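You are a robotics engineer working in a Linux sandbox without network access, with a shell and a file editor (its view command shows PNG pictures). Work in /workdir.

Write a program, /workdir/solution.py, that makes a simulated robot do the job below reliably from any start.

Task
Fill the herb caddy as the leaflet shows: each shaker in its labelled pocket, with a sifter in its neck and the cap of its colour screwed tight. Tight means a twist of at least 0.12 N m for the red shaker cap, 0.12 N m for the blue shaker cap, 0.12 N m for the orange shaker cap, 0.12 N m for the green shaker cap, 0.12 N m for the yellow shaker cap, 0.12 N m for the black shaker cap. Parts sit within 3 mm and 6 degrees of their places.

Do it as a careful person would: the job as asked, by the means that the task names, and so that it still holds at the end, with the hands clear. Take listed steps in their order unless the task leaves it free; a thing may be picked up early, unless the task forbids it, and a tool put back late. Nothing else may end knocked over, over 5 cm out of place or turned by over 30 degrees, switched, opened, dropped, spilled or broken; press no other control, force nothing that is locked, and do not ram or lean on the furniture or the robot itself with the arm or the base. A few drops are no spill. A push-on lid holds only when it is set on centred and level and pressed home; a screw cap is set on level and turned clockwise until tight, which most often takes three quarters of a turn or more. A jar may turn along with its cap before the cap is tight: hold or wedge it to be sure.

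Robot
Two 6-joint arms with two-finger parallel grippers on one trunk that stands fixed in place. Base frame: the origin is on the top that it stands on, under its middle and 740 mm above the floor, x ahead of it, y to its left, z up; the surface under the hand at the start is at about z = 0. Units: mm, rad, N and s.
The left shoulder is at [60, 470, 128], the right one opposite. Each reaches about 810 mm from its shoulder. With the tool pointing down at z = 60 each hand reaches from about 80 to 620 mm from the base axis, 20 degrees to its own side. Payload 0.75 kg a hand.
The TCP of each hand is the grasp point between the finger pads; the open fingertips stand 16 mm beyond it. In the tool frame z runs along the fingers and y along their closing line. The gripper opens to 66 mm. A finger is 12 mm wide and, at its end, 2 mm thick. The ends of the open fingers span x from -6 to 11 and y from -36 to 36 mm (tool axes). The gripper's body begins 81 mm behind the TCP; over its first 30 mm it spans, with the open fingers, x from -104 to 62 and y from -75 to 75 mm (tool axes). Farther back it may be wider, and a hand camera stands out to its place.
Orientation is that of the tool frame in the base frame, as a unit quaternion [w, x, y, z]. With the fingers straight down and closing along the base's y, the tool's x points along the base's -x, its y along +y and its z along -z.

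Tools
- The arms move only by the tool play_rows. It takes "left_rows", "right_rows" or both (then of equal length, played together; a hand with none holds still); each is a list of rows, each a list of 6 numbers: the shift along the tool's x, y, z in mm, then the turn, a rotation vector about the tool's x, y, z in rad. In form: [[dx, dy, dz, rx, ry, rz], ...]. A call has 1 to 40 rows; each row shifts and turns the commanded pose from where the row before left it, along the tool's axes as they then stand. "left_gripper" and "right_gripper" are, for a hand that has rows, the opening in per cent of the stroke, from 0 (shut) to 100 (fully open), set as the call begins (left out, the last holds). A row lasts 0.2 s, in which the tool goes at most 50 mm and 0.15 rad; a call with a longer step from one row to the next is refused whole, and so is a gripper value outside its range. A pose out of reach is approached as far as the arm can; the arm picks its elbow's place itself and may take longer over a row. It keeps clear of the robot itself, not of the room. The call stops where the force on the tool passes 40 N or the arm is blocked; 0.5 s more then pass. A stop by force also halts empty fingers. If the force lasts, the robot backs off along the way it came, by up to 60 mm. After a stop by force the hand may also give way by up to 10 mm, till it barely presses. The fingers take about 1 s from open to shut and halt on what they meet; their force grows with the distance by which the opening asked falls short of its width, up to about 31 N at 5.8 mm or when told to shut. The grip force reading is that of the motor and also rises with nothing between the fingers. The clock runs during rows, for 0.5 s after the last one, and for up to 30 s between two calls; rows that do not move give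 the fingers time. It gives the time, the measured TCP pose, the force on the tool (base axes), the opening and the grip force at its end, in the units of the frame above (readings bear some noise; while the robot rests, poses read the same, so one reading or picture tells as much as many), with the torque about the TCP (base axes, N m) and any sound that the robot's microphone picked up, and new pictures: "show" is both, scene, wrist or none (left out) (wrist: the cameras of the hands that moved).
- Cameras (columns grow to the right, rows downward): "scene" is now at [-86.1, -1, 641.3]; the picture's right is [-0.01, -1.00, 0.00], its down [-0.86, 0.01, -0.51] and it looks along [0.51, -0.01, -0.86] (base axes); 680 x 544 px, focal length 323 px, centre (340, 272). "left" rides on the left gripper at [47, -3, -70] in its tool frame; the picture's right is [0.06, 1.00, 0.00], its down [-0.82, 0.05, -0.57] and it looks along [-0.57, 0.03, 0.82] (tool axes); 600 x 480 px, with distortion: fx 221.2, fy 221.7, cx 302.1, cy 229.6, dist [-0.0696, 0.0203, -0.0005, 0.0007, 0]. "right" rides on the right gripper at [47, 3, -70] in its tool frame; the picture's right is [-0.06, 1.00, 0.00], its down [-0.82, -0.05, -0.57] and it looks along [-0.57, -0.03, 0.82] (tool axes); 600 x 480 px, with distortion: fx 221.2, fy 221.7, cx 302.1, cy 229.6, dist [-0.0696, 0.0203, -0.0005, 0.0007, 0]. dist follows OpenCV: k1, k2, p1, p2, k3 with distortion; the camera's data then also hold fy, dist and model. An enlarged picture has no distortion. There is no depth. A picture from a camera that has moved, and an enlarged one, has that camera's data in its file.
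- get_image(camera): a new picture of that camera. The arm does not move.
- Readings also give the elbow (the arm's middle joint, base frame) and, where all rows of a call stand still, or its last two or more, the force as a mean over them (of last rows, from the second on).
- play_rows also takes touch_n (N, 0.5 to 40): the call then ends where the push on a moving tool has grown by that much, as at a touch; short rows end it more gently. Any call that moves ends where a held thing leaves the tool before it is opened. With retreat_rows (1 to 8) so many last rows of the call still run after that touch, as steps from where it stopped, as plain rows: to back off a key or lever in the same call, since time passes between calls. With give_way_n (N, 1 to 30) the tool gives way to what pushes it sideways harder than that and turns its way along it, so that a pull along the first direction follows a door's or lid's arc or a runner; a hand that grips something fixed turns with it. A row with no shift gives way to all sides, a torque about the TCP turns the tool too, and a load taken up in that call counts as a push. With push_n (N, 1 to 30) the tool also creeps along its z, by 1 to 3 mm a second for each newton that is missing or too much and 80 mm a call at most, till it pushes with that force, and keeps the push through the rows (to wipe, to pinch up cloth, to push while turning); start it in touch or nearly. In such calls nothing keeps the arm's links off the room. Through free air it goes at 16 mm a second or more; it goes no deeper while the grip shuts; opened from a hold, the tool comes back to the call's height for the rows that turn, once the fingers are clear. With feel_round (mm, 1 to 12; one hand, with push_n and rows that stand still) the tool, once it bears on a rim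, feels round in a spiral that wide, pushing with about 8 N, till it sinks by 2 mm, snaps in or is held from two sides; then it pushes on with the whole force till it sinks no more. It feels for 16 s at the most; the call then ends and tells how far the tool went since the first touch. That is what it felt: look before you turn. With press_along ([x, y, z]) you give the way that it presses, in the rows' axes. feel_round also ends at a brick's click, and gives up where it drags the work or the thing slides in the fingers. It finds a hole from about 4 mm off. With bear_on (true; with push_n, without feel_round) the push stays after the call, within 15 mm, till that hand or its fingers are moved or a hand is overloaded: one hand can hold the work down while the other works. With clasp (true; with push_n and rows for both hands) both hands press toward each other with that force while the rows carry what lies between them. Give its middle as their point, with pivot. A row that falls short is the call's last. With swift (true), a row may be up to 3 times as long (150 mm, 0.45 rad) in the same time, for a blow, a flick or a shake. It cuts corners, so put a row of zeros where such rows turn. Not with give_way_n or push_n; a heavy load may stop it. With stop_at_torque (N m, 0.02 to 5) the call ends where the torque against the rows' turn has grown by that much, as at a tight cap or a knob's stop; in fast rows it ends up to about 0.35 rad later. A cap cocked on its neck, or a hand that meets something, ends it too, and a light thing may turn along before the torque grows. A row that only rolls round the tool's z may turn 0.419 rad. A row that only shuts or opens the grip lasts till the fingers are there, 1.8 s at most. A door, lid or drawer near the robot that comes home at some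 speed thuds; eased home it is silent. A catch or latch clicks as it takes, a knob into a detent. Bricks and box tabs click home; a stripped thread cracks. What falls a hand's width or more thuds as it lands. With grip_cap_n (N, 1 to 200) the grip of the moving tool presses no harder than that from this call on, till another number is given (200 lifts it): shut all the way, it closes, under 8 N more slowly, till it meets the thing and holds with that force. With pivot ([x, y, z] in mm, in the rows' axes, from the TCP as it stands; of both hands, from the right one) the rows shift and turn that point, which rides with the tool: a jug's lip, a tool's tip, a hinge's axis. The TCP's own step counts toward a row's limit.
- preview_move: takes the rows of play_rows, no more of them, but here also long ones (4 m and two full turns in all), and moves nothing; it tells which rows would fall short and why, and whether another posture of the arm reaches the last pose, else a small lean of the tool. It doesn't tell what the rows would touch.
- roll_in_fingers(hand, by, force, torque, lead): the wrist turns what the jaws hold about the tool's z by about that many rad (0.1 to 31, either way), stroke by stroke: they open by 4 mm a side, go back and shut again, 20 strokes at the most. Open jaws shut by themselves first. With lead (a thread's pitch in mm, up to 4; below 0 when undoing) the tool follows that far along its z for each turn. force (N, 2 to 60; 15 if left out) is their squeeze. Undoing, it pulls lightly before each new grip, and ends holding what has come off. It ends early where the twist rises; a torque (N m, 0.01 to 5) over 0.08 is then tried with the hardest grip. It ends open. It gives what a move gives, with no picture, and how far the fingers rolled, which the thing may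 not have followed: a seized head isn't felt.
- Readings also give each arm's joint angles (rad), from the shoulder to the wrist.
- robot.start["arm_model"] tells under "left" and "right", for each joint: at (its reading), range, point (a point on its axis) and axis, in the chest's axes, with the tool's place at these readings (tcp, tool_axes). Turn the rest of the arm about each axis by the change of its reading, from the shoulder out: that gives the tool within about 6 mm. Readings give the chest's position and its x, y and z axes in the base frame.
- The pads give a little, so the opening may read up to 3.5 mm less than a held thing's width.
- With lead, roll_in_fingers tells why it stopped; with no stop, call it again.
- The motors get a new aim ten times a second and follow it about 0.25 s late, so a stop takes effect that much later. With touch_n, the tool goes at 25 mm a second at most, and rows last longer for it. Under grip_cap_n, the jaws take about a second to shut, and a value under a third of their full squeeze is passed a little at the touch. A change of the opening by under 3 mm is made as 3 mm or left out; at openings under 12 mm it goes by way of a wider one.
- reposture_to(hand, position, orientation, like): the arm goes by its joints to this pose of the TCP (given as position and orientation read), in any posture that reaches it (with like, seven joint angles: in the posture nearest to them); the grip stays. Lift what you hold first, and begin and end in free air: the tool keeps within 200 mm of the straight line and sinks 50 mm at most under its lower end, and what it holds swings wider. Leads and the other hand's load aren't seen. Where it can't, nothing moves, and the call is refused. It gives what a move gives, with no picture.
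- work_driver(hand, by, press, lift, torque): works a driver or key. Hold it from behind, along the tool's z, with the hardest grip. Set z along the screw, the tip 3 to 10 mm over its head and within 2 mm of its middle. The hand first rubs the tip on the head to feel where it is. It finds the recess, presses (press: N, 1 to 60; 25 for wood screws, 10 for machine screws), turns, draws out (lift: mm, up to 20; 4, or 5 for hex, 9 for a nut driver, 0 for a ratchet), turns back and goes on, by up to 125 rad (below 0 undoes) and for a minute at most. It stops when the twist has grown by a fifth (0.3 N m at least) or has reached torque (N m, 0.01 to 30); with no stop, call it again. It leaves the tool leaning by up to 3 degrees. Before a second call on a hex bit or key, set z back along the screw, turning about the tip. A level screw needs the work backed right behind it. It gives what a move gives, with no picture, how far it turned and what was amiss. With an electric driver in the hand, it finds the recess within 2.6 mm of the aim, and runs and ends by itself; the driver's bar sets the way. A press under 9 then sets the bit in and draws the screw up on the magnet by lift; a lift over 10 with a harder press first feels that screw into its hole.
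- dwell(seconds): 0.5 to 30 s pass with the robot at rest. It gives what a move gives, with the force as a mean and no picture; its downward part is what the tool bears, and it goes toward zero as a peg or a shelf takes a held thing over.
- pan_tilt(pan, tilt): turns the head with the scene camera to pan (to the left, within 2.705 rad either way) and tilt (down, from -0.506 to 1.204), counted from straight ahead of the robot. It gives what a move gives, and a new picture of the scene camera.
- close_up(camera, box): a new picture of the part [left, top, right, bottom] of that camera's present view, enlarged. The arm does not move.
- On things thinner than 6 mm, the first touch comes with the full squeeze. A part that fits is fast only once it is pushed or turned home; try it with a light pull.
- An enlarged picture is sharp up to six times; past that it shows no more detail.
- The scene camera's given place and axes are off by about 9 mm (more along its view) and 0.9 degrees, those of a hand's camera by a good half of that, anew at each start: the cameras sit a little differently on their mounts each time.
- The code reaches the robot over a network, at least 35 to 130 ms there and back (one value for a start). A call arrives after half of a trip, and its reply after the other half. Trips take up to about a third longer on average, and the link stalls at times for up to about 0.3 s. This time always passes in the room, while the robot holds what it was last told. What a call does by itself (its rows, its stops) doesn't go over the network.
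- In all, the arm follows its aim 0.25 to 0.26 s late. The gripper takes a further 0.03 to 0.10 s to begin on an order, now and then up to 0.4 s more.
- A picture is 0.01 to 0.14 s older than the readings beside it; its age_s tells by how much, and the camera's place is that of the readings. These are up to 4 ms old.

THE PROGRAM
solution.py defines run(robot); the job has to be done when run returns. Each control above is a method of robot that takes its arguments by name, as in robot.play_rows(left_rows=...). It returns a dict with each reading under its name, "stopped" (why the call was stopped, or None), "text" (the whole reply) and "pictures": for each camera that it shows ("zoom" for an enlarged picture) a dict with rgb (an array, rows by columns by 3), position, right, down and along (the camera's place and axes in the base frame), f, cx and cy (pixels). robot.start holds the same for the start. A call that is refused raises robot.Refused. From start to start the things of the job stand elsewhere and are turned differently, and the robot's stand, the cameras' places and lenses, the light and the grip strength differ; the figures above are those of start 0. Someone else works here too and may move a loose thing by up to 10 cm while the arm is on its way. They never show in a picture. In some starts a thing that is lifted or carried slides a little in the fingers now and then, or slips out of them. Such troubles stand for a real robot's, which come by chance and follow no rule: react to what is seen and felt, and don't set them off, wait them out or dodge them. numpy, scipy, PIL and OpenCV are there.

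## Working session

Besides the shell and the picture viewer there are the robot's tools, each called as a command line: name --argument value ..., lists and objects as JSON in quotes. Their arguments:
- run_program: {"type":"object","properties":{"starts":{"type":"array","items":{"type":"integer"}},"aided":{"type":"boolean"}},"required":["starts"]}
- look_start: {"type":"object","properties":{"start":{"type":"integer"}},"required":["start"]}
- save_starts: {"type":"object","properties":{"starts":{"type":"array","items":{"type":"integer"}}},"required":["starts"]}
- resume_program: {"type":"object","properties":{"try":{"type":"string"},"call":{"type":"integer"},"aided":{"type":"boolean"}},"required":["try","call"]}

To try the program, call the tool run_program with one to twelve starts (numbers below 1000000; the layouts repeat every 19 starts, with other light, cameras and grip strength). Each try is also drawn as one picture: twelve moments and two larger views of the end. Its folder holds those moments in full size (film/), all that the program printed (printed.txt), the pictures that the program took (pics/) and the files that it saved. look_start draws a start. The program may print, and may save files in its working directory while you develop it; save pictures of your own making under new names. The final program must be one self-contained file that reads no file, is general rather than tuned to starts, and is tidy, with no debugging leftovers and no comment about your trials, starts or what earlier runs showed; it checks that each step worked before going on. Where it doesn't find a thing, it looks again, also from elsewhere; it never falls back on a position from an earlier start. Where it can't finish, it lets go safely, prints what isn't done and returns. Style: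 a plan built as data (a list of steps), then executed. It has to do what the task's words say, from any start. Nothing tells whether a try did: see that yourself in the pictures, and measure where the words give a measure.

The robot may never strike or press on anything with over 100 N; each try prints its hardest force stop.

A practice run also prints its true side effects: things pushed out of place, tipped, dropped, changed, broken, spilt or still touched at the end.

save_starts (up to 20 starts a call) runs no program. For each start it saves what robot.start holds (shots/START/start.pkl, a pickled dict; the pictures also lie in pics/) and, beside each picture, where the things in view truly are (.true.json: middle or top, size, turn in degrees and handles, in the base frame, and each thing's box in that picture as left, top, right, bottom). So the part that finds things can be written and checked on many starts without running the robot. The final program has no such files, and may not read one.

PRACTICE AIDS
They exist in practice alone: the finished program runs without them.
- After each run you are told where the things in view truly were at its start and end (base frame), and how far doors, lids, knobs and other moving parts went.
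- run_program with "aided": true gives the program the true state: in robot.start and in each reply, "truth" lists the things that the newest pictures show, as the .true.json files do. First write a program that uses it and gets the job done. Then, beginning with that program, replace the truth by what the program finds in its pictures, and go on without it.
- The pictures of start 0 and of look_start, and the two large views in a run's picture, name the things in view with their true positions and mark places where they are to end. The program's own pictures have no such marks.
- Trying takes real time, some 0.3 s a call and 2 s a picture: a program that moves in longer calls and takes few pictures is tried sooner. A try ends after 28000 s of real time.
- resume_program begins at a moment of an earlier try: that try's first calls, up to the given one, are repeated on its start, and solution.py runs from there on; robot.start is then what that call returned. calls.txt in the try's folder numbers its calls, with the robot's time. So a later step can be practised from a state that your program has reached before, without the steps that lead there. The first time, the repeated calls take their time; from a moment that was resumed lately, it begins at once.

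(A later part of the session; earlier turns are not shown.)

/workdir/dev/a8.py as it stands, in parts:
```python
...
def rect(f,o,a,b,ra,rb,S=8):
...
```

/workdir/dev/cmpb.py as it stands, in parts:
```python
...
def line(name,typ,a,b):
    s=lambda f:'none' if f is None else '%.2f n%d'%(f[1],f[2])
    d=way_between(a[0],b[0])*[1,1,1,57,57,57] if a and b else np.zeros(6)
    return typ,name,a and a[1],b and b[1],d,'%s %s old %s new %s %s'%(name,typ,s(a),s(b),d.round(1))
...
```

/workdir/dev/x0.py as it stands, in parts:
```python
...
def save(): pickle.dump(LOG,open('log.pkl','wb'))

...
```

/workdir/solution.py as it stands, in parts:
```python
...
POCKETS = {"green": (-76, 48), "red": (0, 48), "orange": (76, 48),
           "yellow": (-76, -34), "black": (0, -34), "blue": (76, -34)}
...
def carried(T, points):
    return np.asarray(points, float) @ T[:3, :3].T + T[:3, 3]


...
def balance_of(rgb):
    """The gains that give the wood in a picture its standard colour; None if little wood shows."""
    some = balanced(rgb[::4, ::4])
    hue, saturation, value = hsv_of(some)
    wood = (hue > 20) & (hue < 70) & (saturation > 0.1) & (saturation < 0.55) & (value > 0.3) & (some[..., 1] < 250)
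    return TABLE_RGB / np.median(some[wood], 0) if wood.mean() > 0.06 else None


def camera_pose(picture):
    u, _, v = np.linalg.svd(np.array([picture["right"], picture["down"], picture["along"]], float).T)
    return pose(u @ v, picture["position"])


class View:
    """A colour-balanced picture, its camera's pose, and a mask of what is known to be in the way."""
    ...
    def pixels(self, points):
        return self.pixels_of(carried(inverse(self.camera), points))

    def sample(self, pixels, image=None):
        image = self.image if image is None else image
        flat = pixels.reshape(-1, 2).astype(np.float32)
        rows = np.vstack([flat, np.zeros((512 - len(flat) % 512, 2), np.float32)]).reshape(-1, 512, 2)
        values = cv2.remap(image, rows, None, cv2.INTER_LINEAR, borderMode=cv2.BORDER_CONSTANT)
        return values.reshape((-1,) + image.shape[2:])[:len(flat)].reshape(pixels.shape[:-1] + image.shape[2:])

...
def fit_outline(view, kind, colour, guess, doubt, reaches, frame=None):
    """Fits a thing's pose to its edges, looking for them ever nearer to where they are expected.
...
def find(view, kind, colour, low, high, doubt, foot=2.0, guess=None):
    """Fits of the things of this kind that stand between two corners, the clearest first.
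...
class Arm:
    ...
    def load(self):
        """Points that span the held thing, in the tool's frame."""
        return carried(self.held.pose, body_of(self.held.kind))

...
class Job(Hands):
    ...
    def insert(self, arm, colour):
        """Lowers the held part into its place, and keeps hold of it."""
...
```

```bash
cd /workdir && sed -n 223,300p solution.py; sed -n 651,662p solution.py; python3 - <<'E'
from PIL import Image, ImageDraw
import glob,re
d='runs/093_start723/pics/'
fs=sorted([p for p in glob.glob(d+'0[0-6]*.png')])[4:20]
W=Image.new('RGB',(1600,1280))
for i,p in enumerate(fs):
    im=Image.open(p).convert('RGB'); s=im.size; im=im.resize((400,320)); ImageDraw.Draw(im).text((5,5),p.split('/')[-1]+str(s),fill=(255,0,0)); W.paste(im,((i%4)*400,(i//4)*320))
W.save('/tmp/cal.png')
E
```

```text
def camera_pose(picture):
    u, _, v = np.linalg.svd(np.array([picture["right"], picture["down"], picture["along"]], float).T)
    return pose(u @ v, picture["position"])


class View:
    """A colour-balanced picture, its camera's pose, and a mask of what is known to be in the way."""

    def __init__(self, picture, camera, gains):
        self.image = balanced(picture["rgb"], gains)
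        glare = ramp(picture["rgb"].min(2, keepdims=True).astype(np.float32), 205, 240)
        self.image += glare * (self.image.max(2, keepdims=True) - self.image)
        self.focal = np.array([picture["f"], picture.get("fy", picture["f"])], float)
        self.centre = np.array([picture["cx"], picture["cy"]], float) - 0.5
        self.distortion = picture.get("dist")
        self.camera = camera
        self.size = np.array(self.image.shape[1::-1])
        self.clear = np.ones(self.image.shape[:2], np.float32)
        self.maps = {}

    def pixels_of(self, local):
        """Pixels of points given in the camera's frame."""
        flat = local[..., :2] / np.maximum(local[..., 2:], 1.0)
        if self.distortion is not None:
            k1, k2, p1, p2, k3 = self.distortion
            x, y = np.moveaxis(np.clip(flat, -4, 4), -1, 0)
            r2 = np.minimum(x * x + y * y, 4.5)
            k = 1 + r2 * (k1 + r2 * (k2 + r2 * k3))
            flat = np.stack([x * k + 2 * p1 * x * y + p2 * (r2 + 2 * x * x),
                             y * k + p1 * (r2 + 2 * y * y) + 2 * p2 * x * y], -1)
        return np.clip(flat * self.focal + self.centre, -20000, 20000)

    def pixels(self, points):
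        return self.pixels_of(carried(inverse(self.camera), points))

    def sample(self, pixels, image=None):
        image = self.image if image is None else image
        flat = pixels.reshape(-1, 2).astype(np.float32)
        rows = np.vstack([flat, np.zeros((512 - len(flat) % 512, 2), np.float32)]).reshape(-1, 512, 2)
        values = cv2.remap(image, rows, None, cv2.INTER_LINEAR, borderMode=cv2.BORDER_CONSTANT)
        return values.reshape((-1,) + image.shape[2:])[:len(flat)].reshape(pixels.shape[:-1] + image.shape[2:])

    def share(self, kind, points):
        """How much the picture shows this kind of colour at each point."""
        if kind not in self.maps:
            self.maps[kind] = likeness(kind, cv2.GaussianBlur(self.image, (0, 0), 0.7)).astype(np.float32)
        pixels = self.pixels(points)
        return self.sample(pixels, self.maps[kind]) * self.sample(pixels, self.clear)

    def shows(self, points):
        return self.sample(self.pixels(points), self.clear) > 0.99

    def without(self, bodies):
        """The same view with convex bodies, each given by points, masked."""
        view = copy.copy(self)
        view.clear = self.clear.copy()
        for points in bodies:
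            local = carried(inverse(self.camera), points)
            if local[:, 2].min() > 3:
                hull = cv2.convexHull(np.round(self.pixels_of(local)).astype(np.int32))
                cv2.fillConvexPoly(view.clear, hull, 0)
                cv2.polylines(view.clear, [hull], True, 0, 5)
        return view

    def box_round(self, points):
        """The part of the picture that holds these points, as close_up takes it."""
        pixels = self.pixels(points).reshape(-1, 2)
        low, high = np.clip(pixels.min(0), 0, self.size - 20), np.clip(pixels.max(0), 20, self.size)
        return [int(low[0]), int(low[1]), int(np.ceil(high[0])), int(np.ceil(high[1]))]


# ------------------------------------------------------------------ outlines

# Points on an edge, its direction there, a direction to its outer side, the colours on both sides,
# and how many pixels from the edge these are read at least.
Edge = namedtuple("Edge", "points along out inner outer margin", defaults=[1.5])


def find(view, kind, colour, low, high, doubt, foot=2.0, guess=None):
    """Fits of the things of this kind that stand between two corners, the clearest first.

    A guess is tried as well, and gives the height and the tilt that the fits are drawn to.
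    """
    reaches = (1.5, 1.2, 1, 0.8) if kind == "sifter" else (5, 4, 3, 2, 1.2, 0.8)
    roughs = [] if guess is not None and slant_of(guess) > LEANING else SPOTTERS[kind](view, colour, low, high, foot)
    if guess is not None:
        roughs = [guess] + [like(guess, rough, KINDS[kind].symmetry) for rough in roughs]
    fits = [fit_outline(view, kind, colour, rough, doubt, reaches) for rough in roughs]
    return sorted((fit for fit in fits if fit.seen >= LEAST_SEEN[kind] and fit.count >= 20), key=clarity, reverse=True)
```

View /tmp/cal.png

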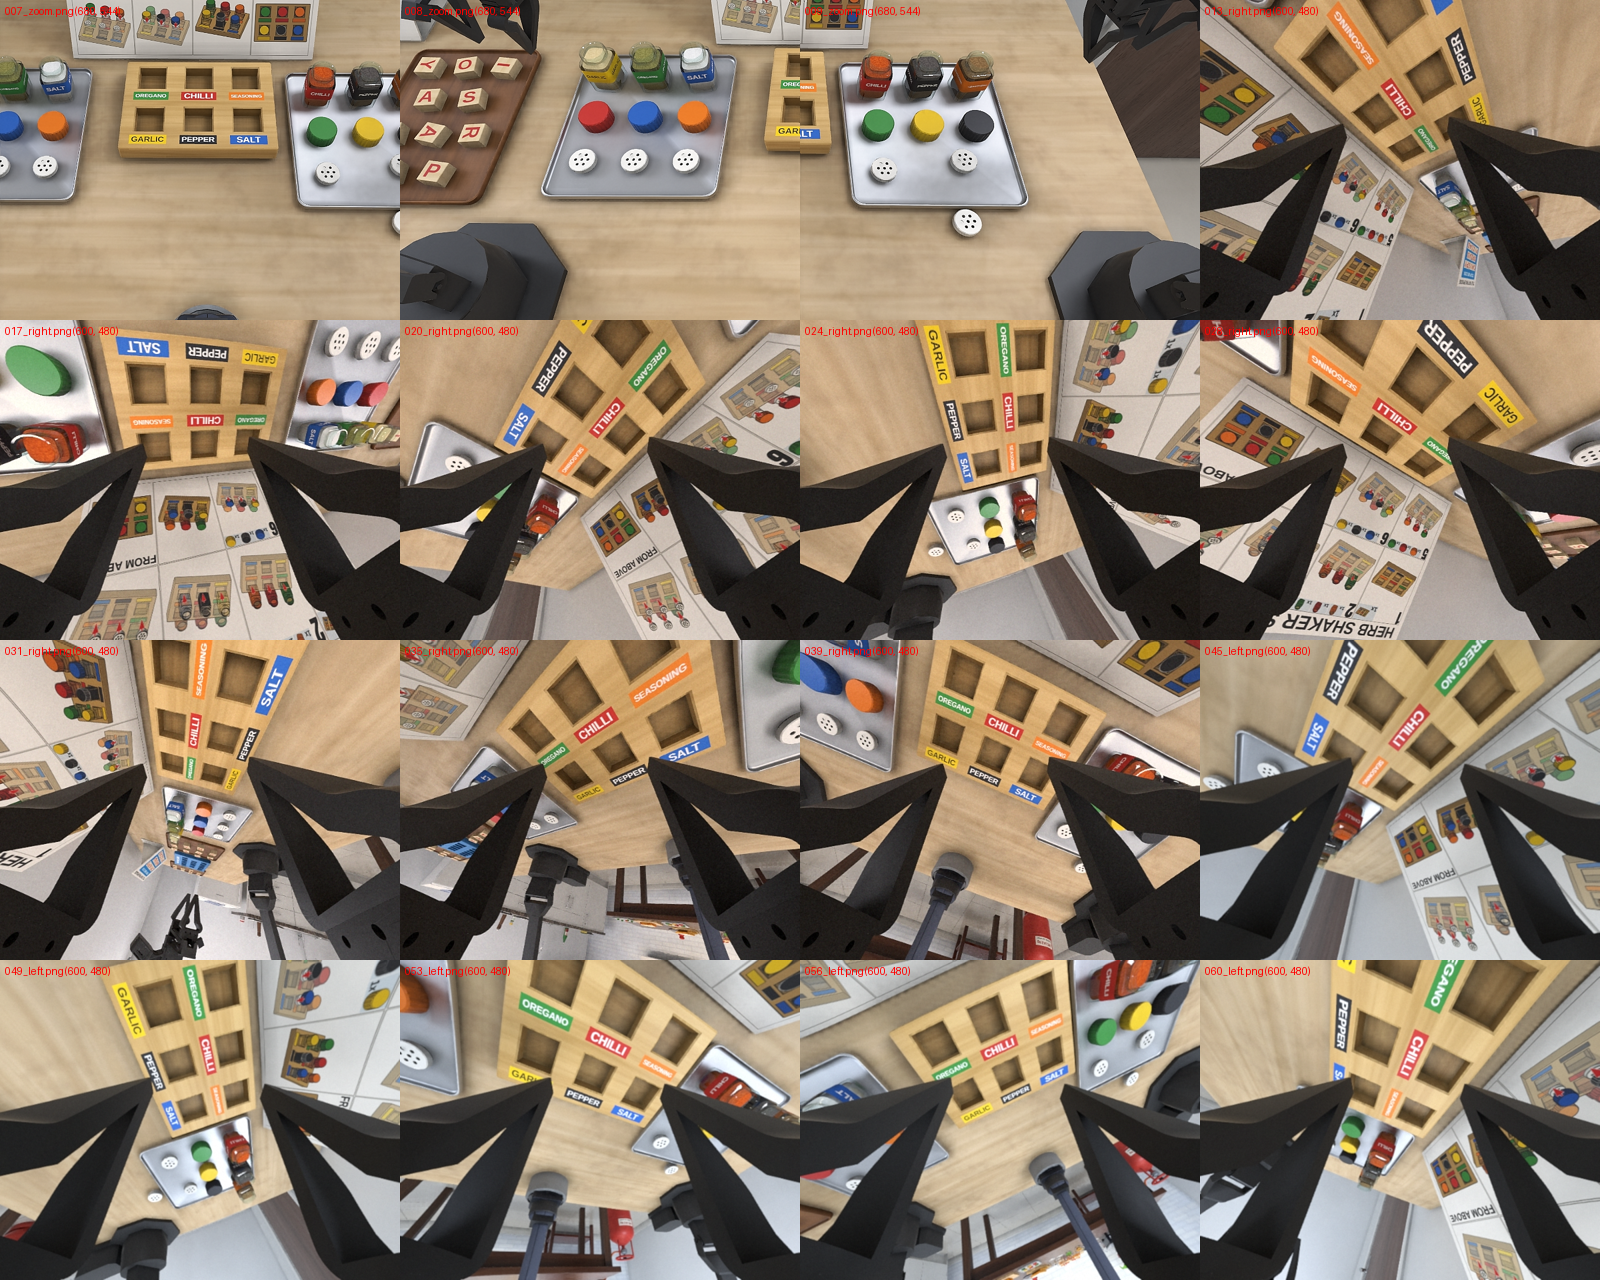

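```bash
cd /workdir && sed -n 1431,1450p solution.py; grep -n -E "^(FROM_AFAR|NEAR_BY|.*FROM_AFAR.*=)" solution.py; cat > /tmp/rect.py <<'E'
import sys,json,numpy as np,cv2
sys.dont_write_bytecode=True
sys.path.insert(0,'/workdir'); import solution as S
from PIL import Image
d='/workdir/runs/093_start723/pics/'
out=[]
for n in ['039_right','017_right','007_zoom','056_left']:
    pic=json.load(open(d+n+'.json')); pic['rgb']=np.array(Image.open(d+n+'.png').convert('RGB'))
    v=S.View(pic,S.camera_pose(pic),S.balance_of(pic['rgb']))
    doubt=np.array([30,30,30,.2,.2,.2])
    fits=S.find(v,'caddy',None,np.array([250,-100.]),np.array([470,140.]),doubt)
    if not fits: print(n,'none'); continue
    T=fits[0].pose
    for _ in range(2): T=S.fit_outline(v,'caddy',None,T,doubt,(4,3,2,1.2,.8)).pose
    k=3.5; xs=np.arange(-130,130,1/k); ys=np.arange(97,-97,-1/k)
    X,Y=np.meshgrid(xs,ys); pts=np.stack([X,Y,np.full_like(X,34)],-1)
    im=np.ascontiguousarray(v.sample(v.pixels(S.carried(T,pts)),pic['rgb']))
    px=lambda x,y:(int(round((x+130)*k)),int(round((97-y)*k)))
    for y in (85,-85):
        for x in (-110,-20,70): cv2.line(im,px(x,y),px(x+15,y),(255,0,0),1)
        for x in (-80,10,95): cv2.line(im,px(x,y-2),px(x+15,y-2),(0,0,255),1)
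    for p in S.POCKETS.values():
        for s in (-1,1):
            cv2.line(im,px(p[0]-6,p[1]+s*22),px(p[0]+6,p[1]+s*22),(0,255,0),1)
            cv2.line(im,px(p[0]+s*22,p[1]-6),px(p[0]+s*22,p[1]+6),(0,255,0),1)
    out.append(im)
while len(out)<4: out.append(out[0]*0)
Image.fromarray(np.vstack([np.hstack(out[:2]),np.hstack(out[2:])])).save('/tmp/rect.png')
E
python3 /tmp/rect.py
```

```text
    def sight_caddy(self, view):
        """Finds the empty caddy; the first time, its level top sets the scene camera straight."""
        first = self.levelling is None
        fits = find(view, "caddy", None, *ZONES[0], (30, 30, 12, 0.02, 0.02, 0.2) if first else STANDING, 0.0)
        if not fits:
            raise Trouble("the caddy is not to be seen")
        seen = fits[0].pose
        if first:
            eye = view.camera[:3, 3]
            rotation = turn(yaw_of(seen) * UP) @ seen[:3, :3].T
            levelling = pose(rotation, eye - rotation @ eye)
            self.levelling = shifted(levelling, -(levelling @ seen)[2, 3] * UP)
            seen = self.levelling @ seen
            self.caddy_home = seen[:3, 3]
            for each in (view, self.overview):
                each.camera = self.levelling @ each.camera
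        self.caddy = on_table(seen)

    # -- looking from the hand

1246:FROM_AFAR = (8, 8, 2.5, 0.006, 0.006, 0.2)
1249:NEAR_BY = (3, 3, 0.7, 0.002, 0.002, 0.02)
```

View /tmp/rect.png

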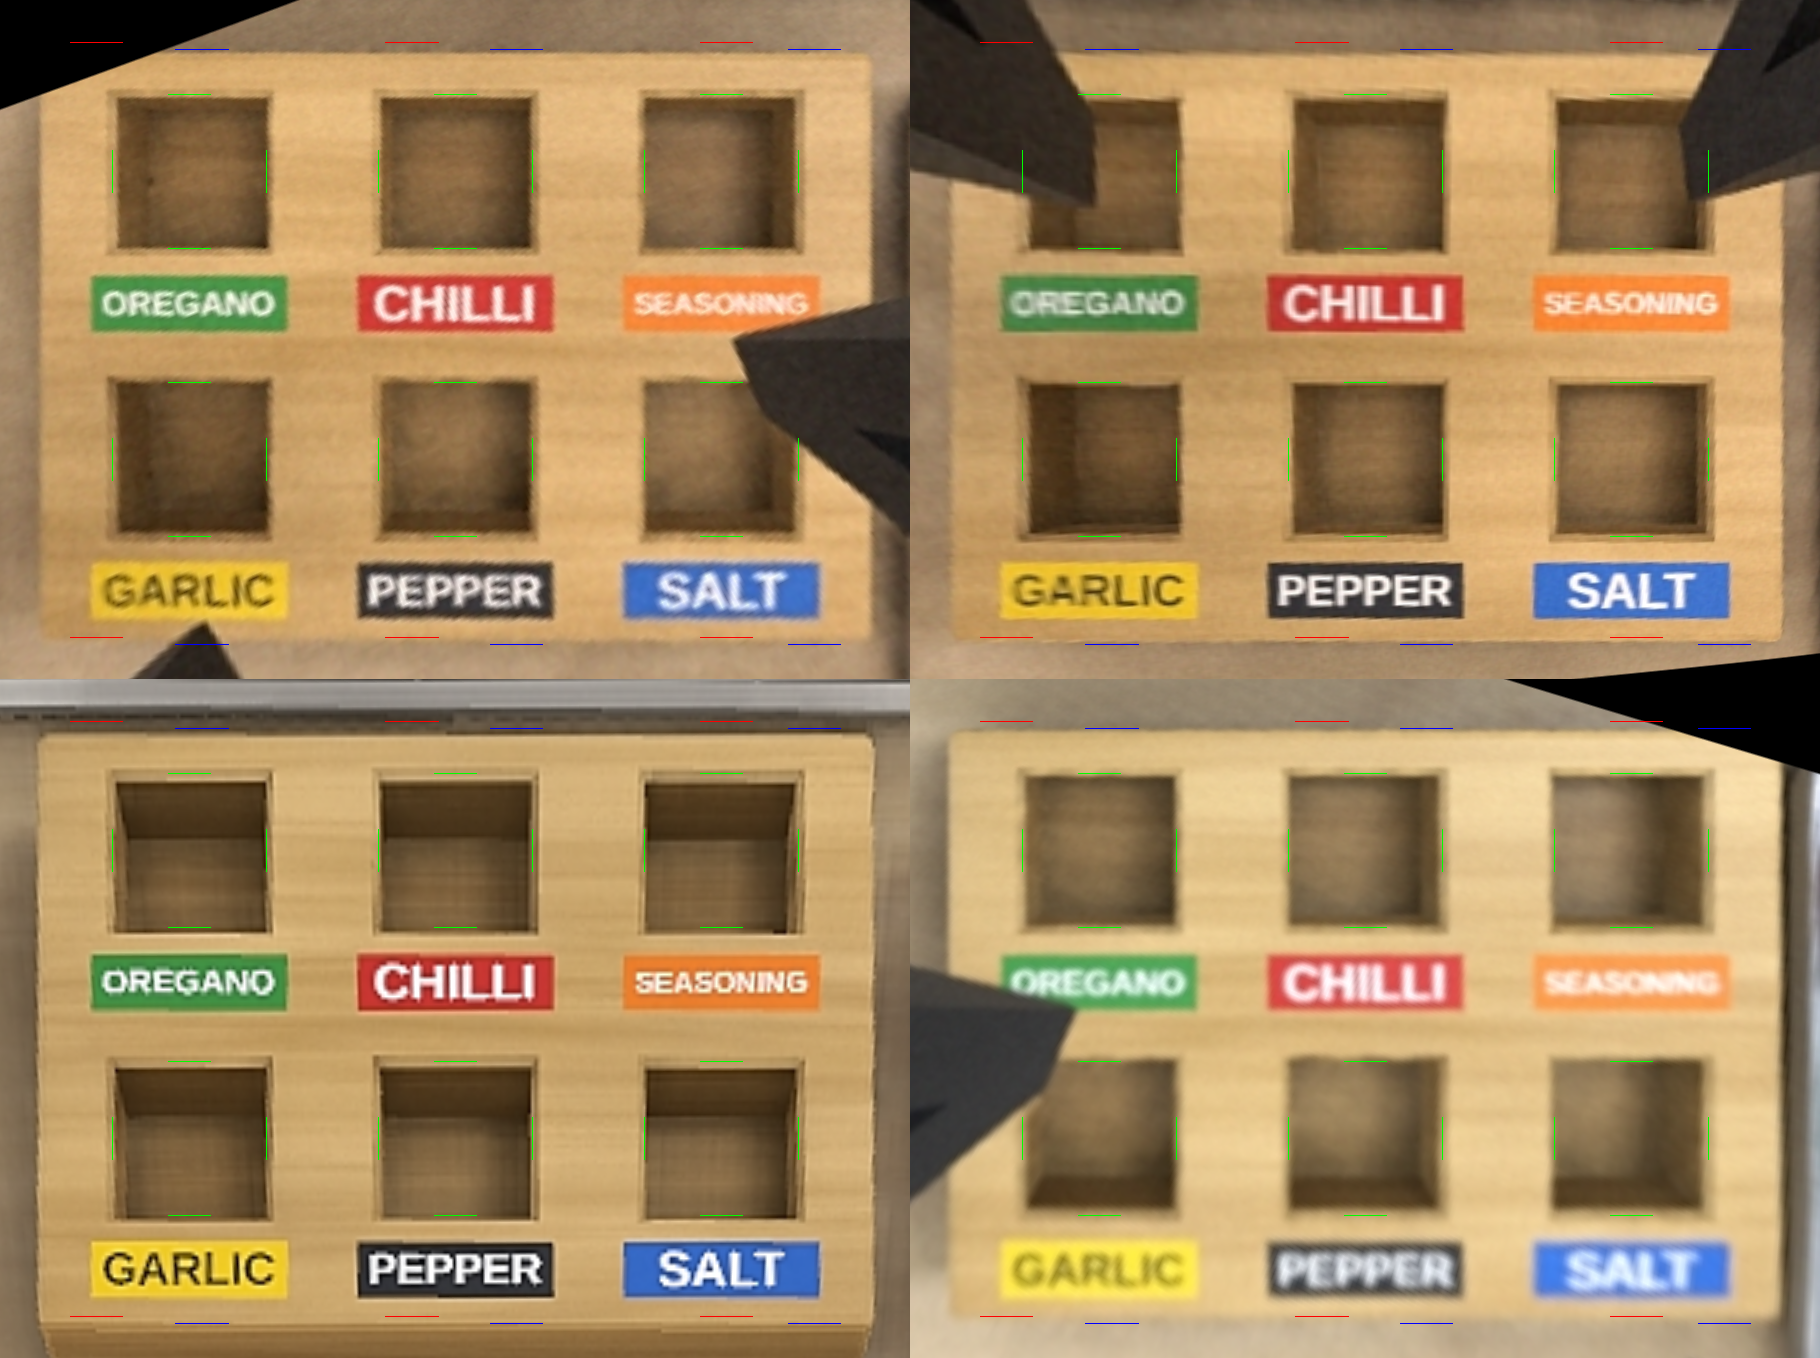

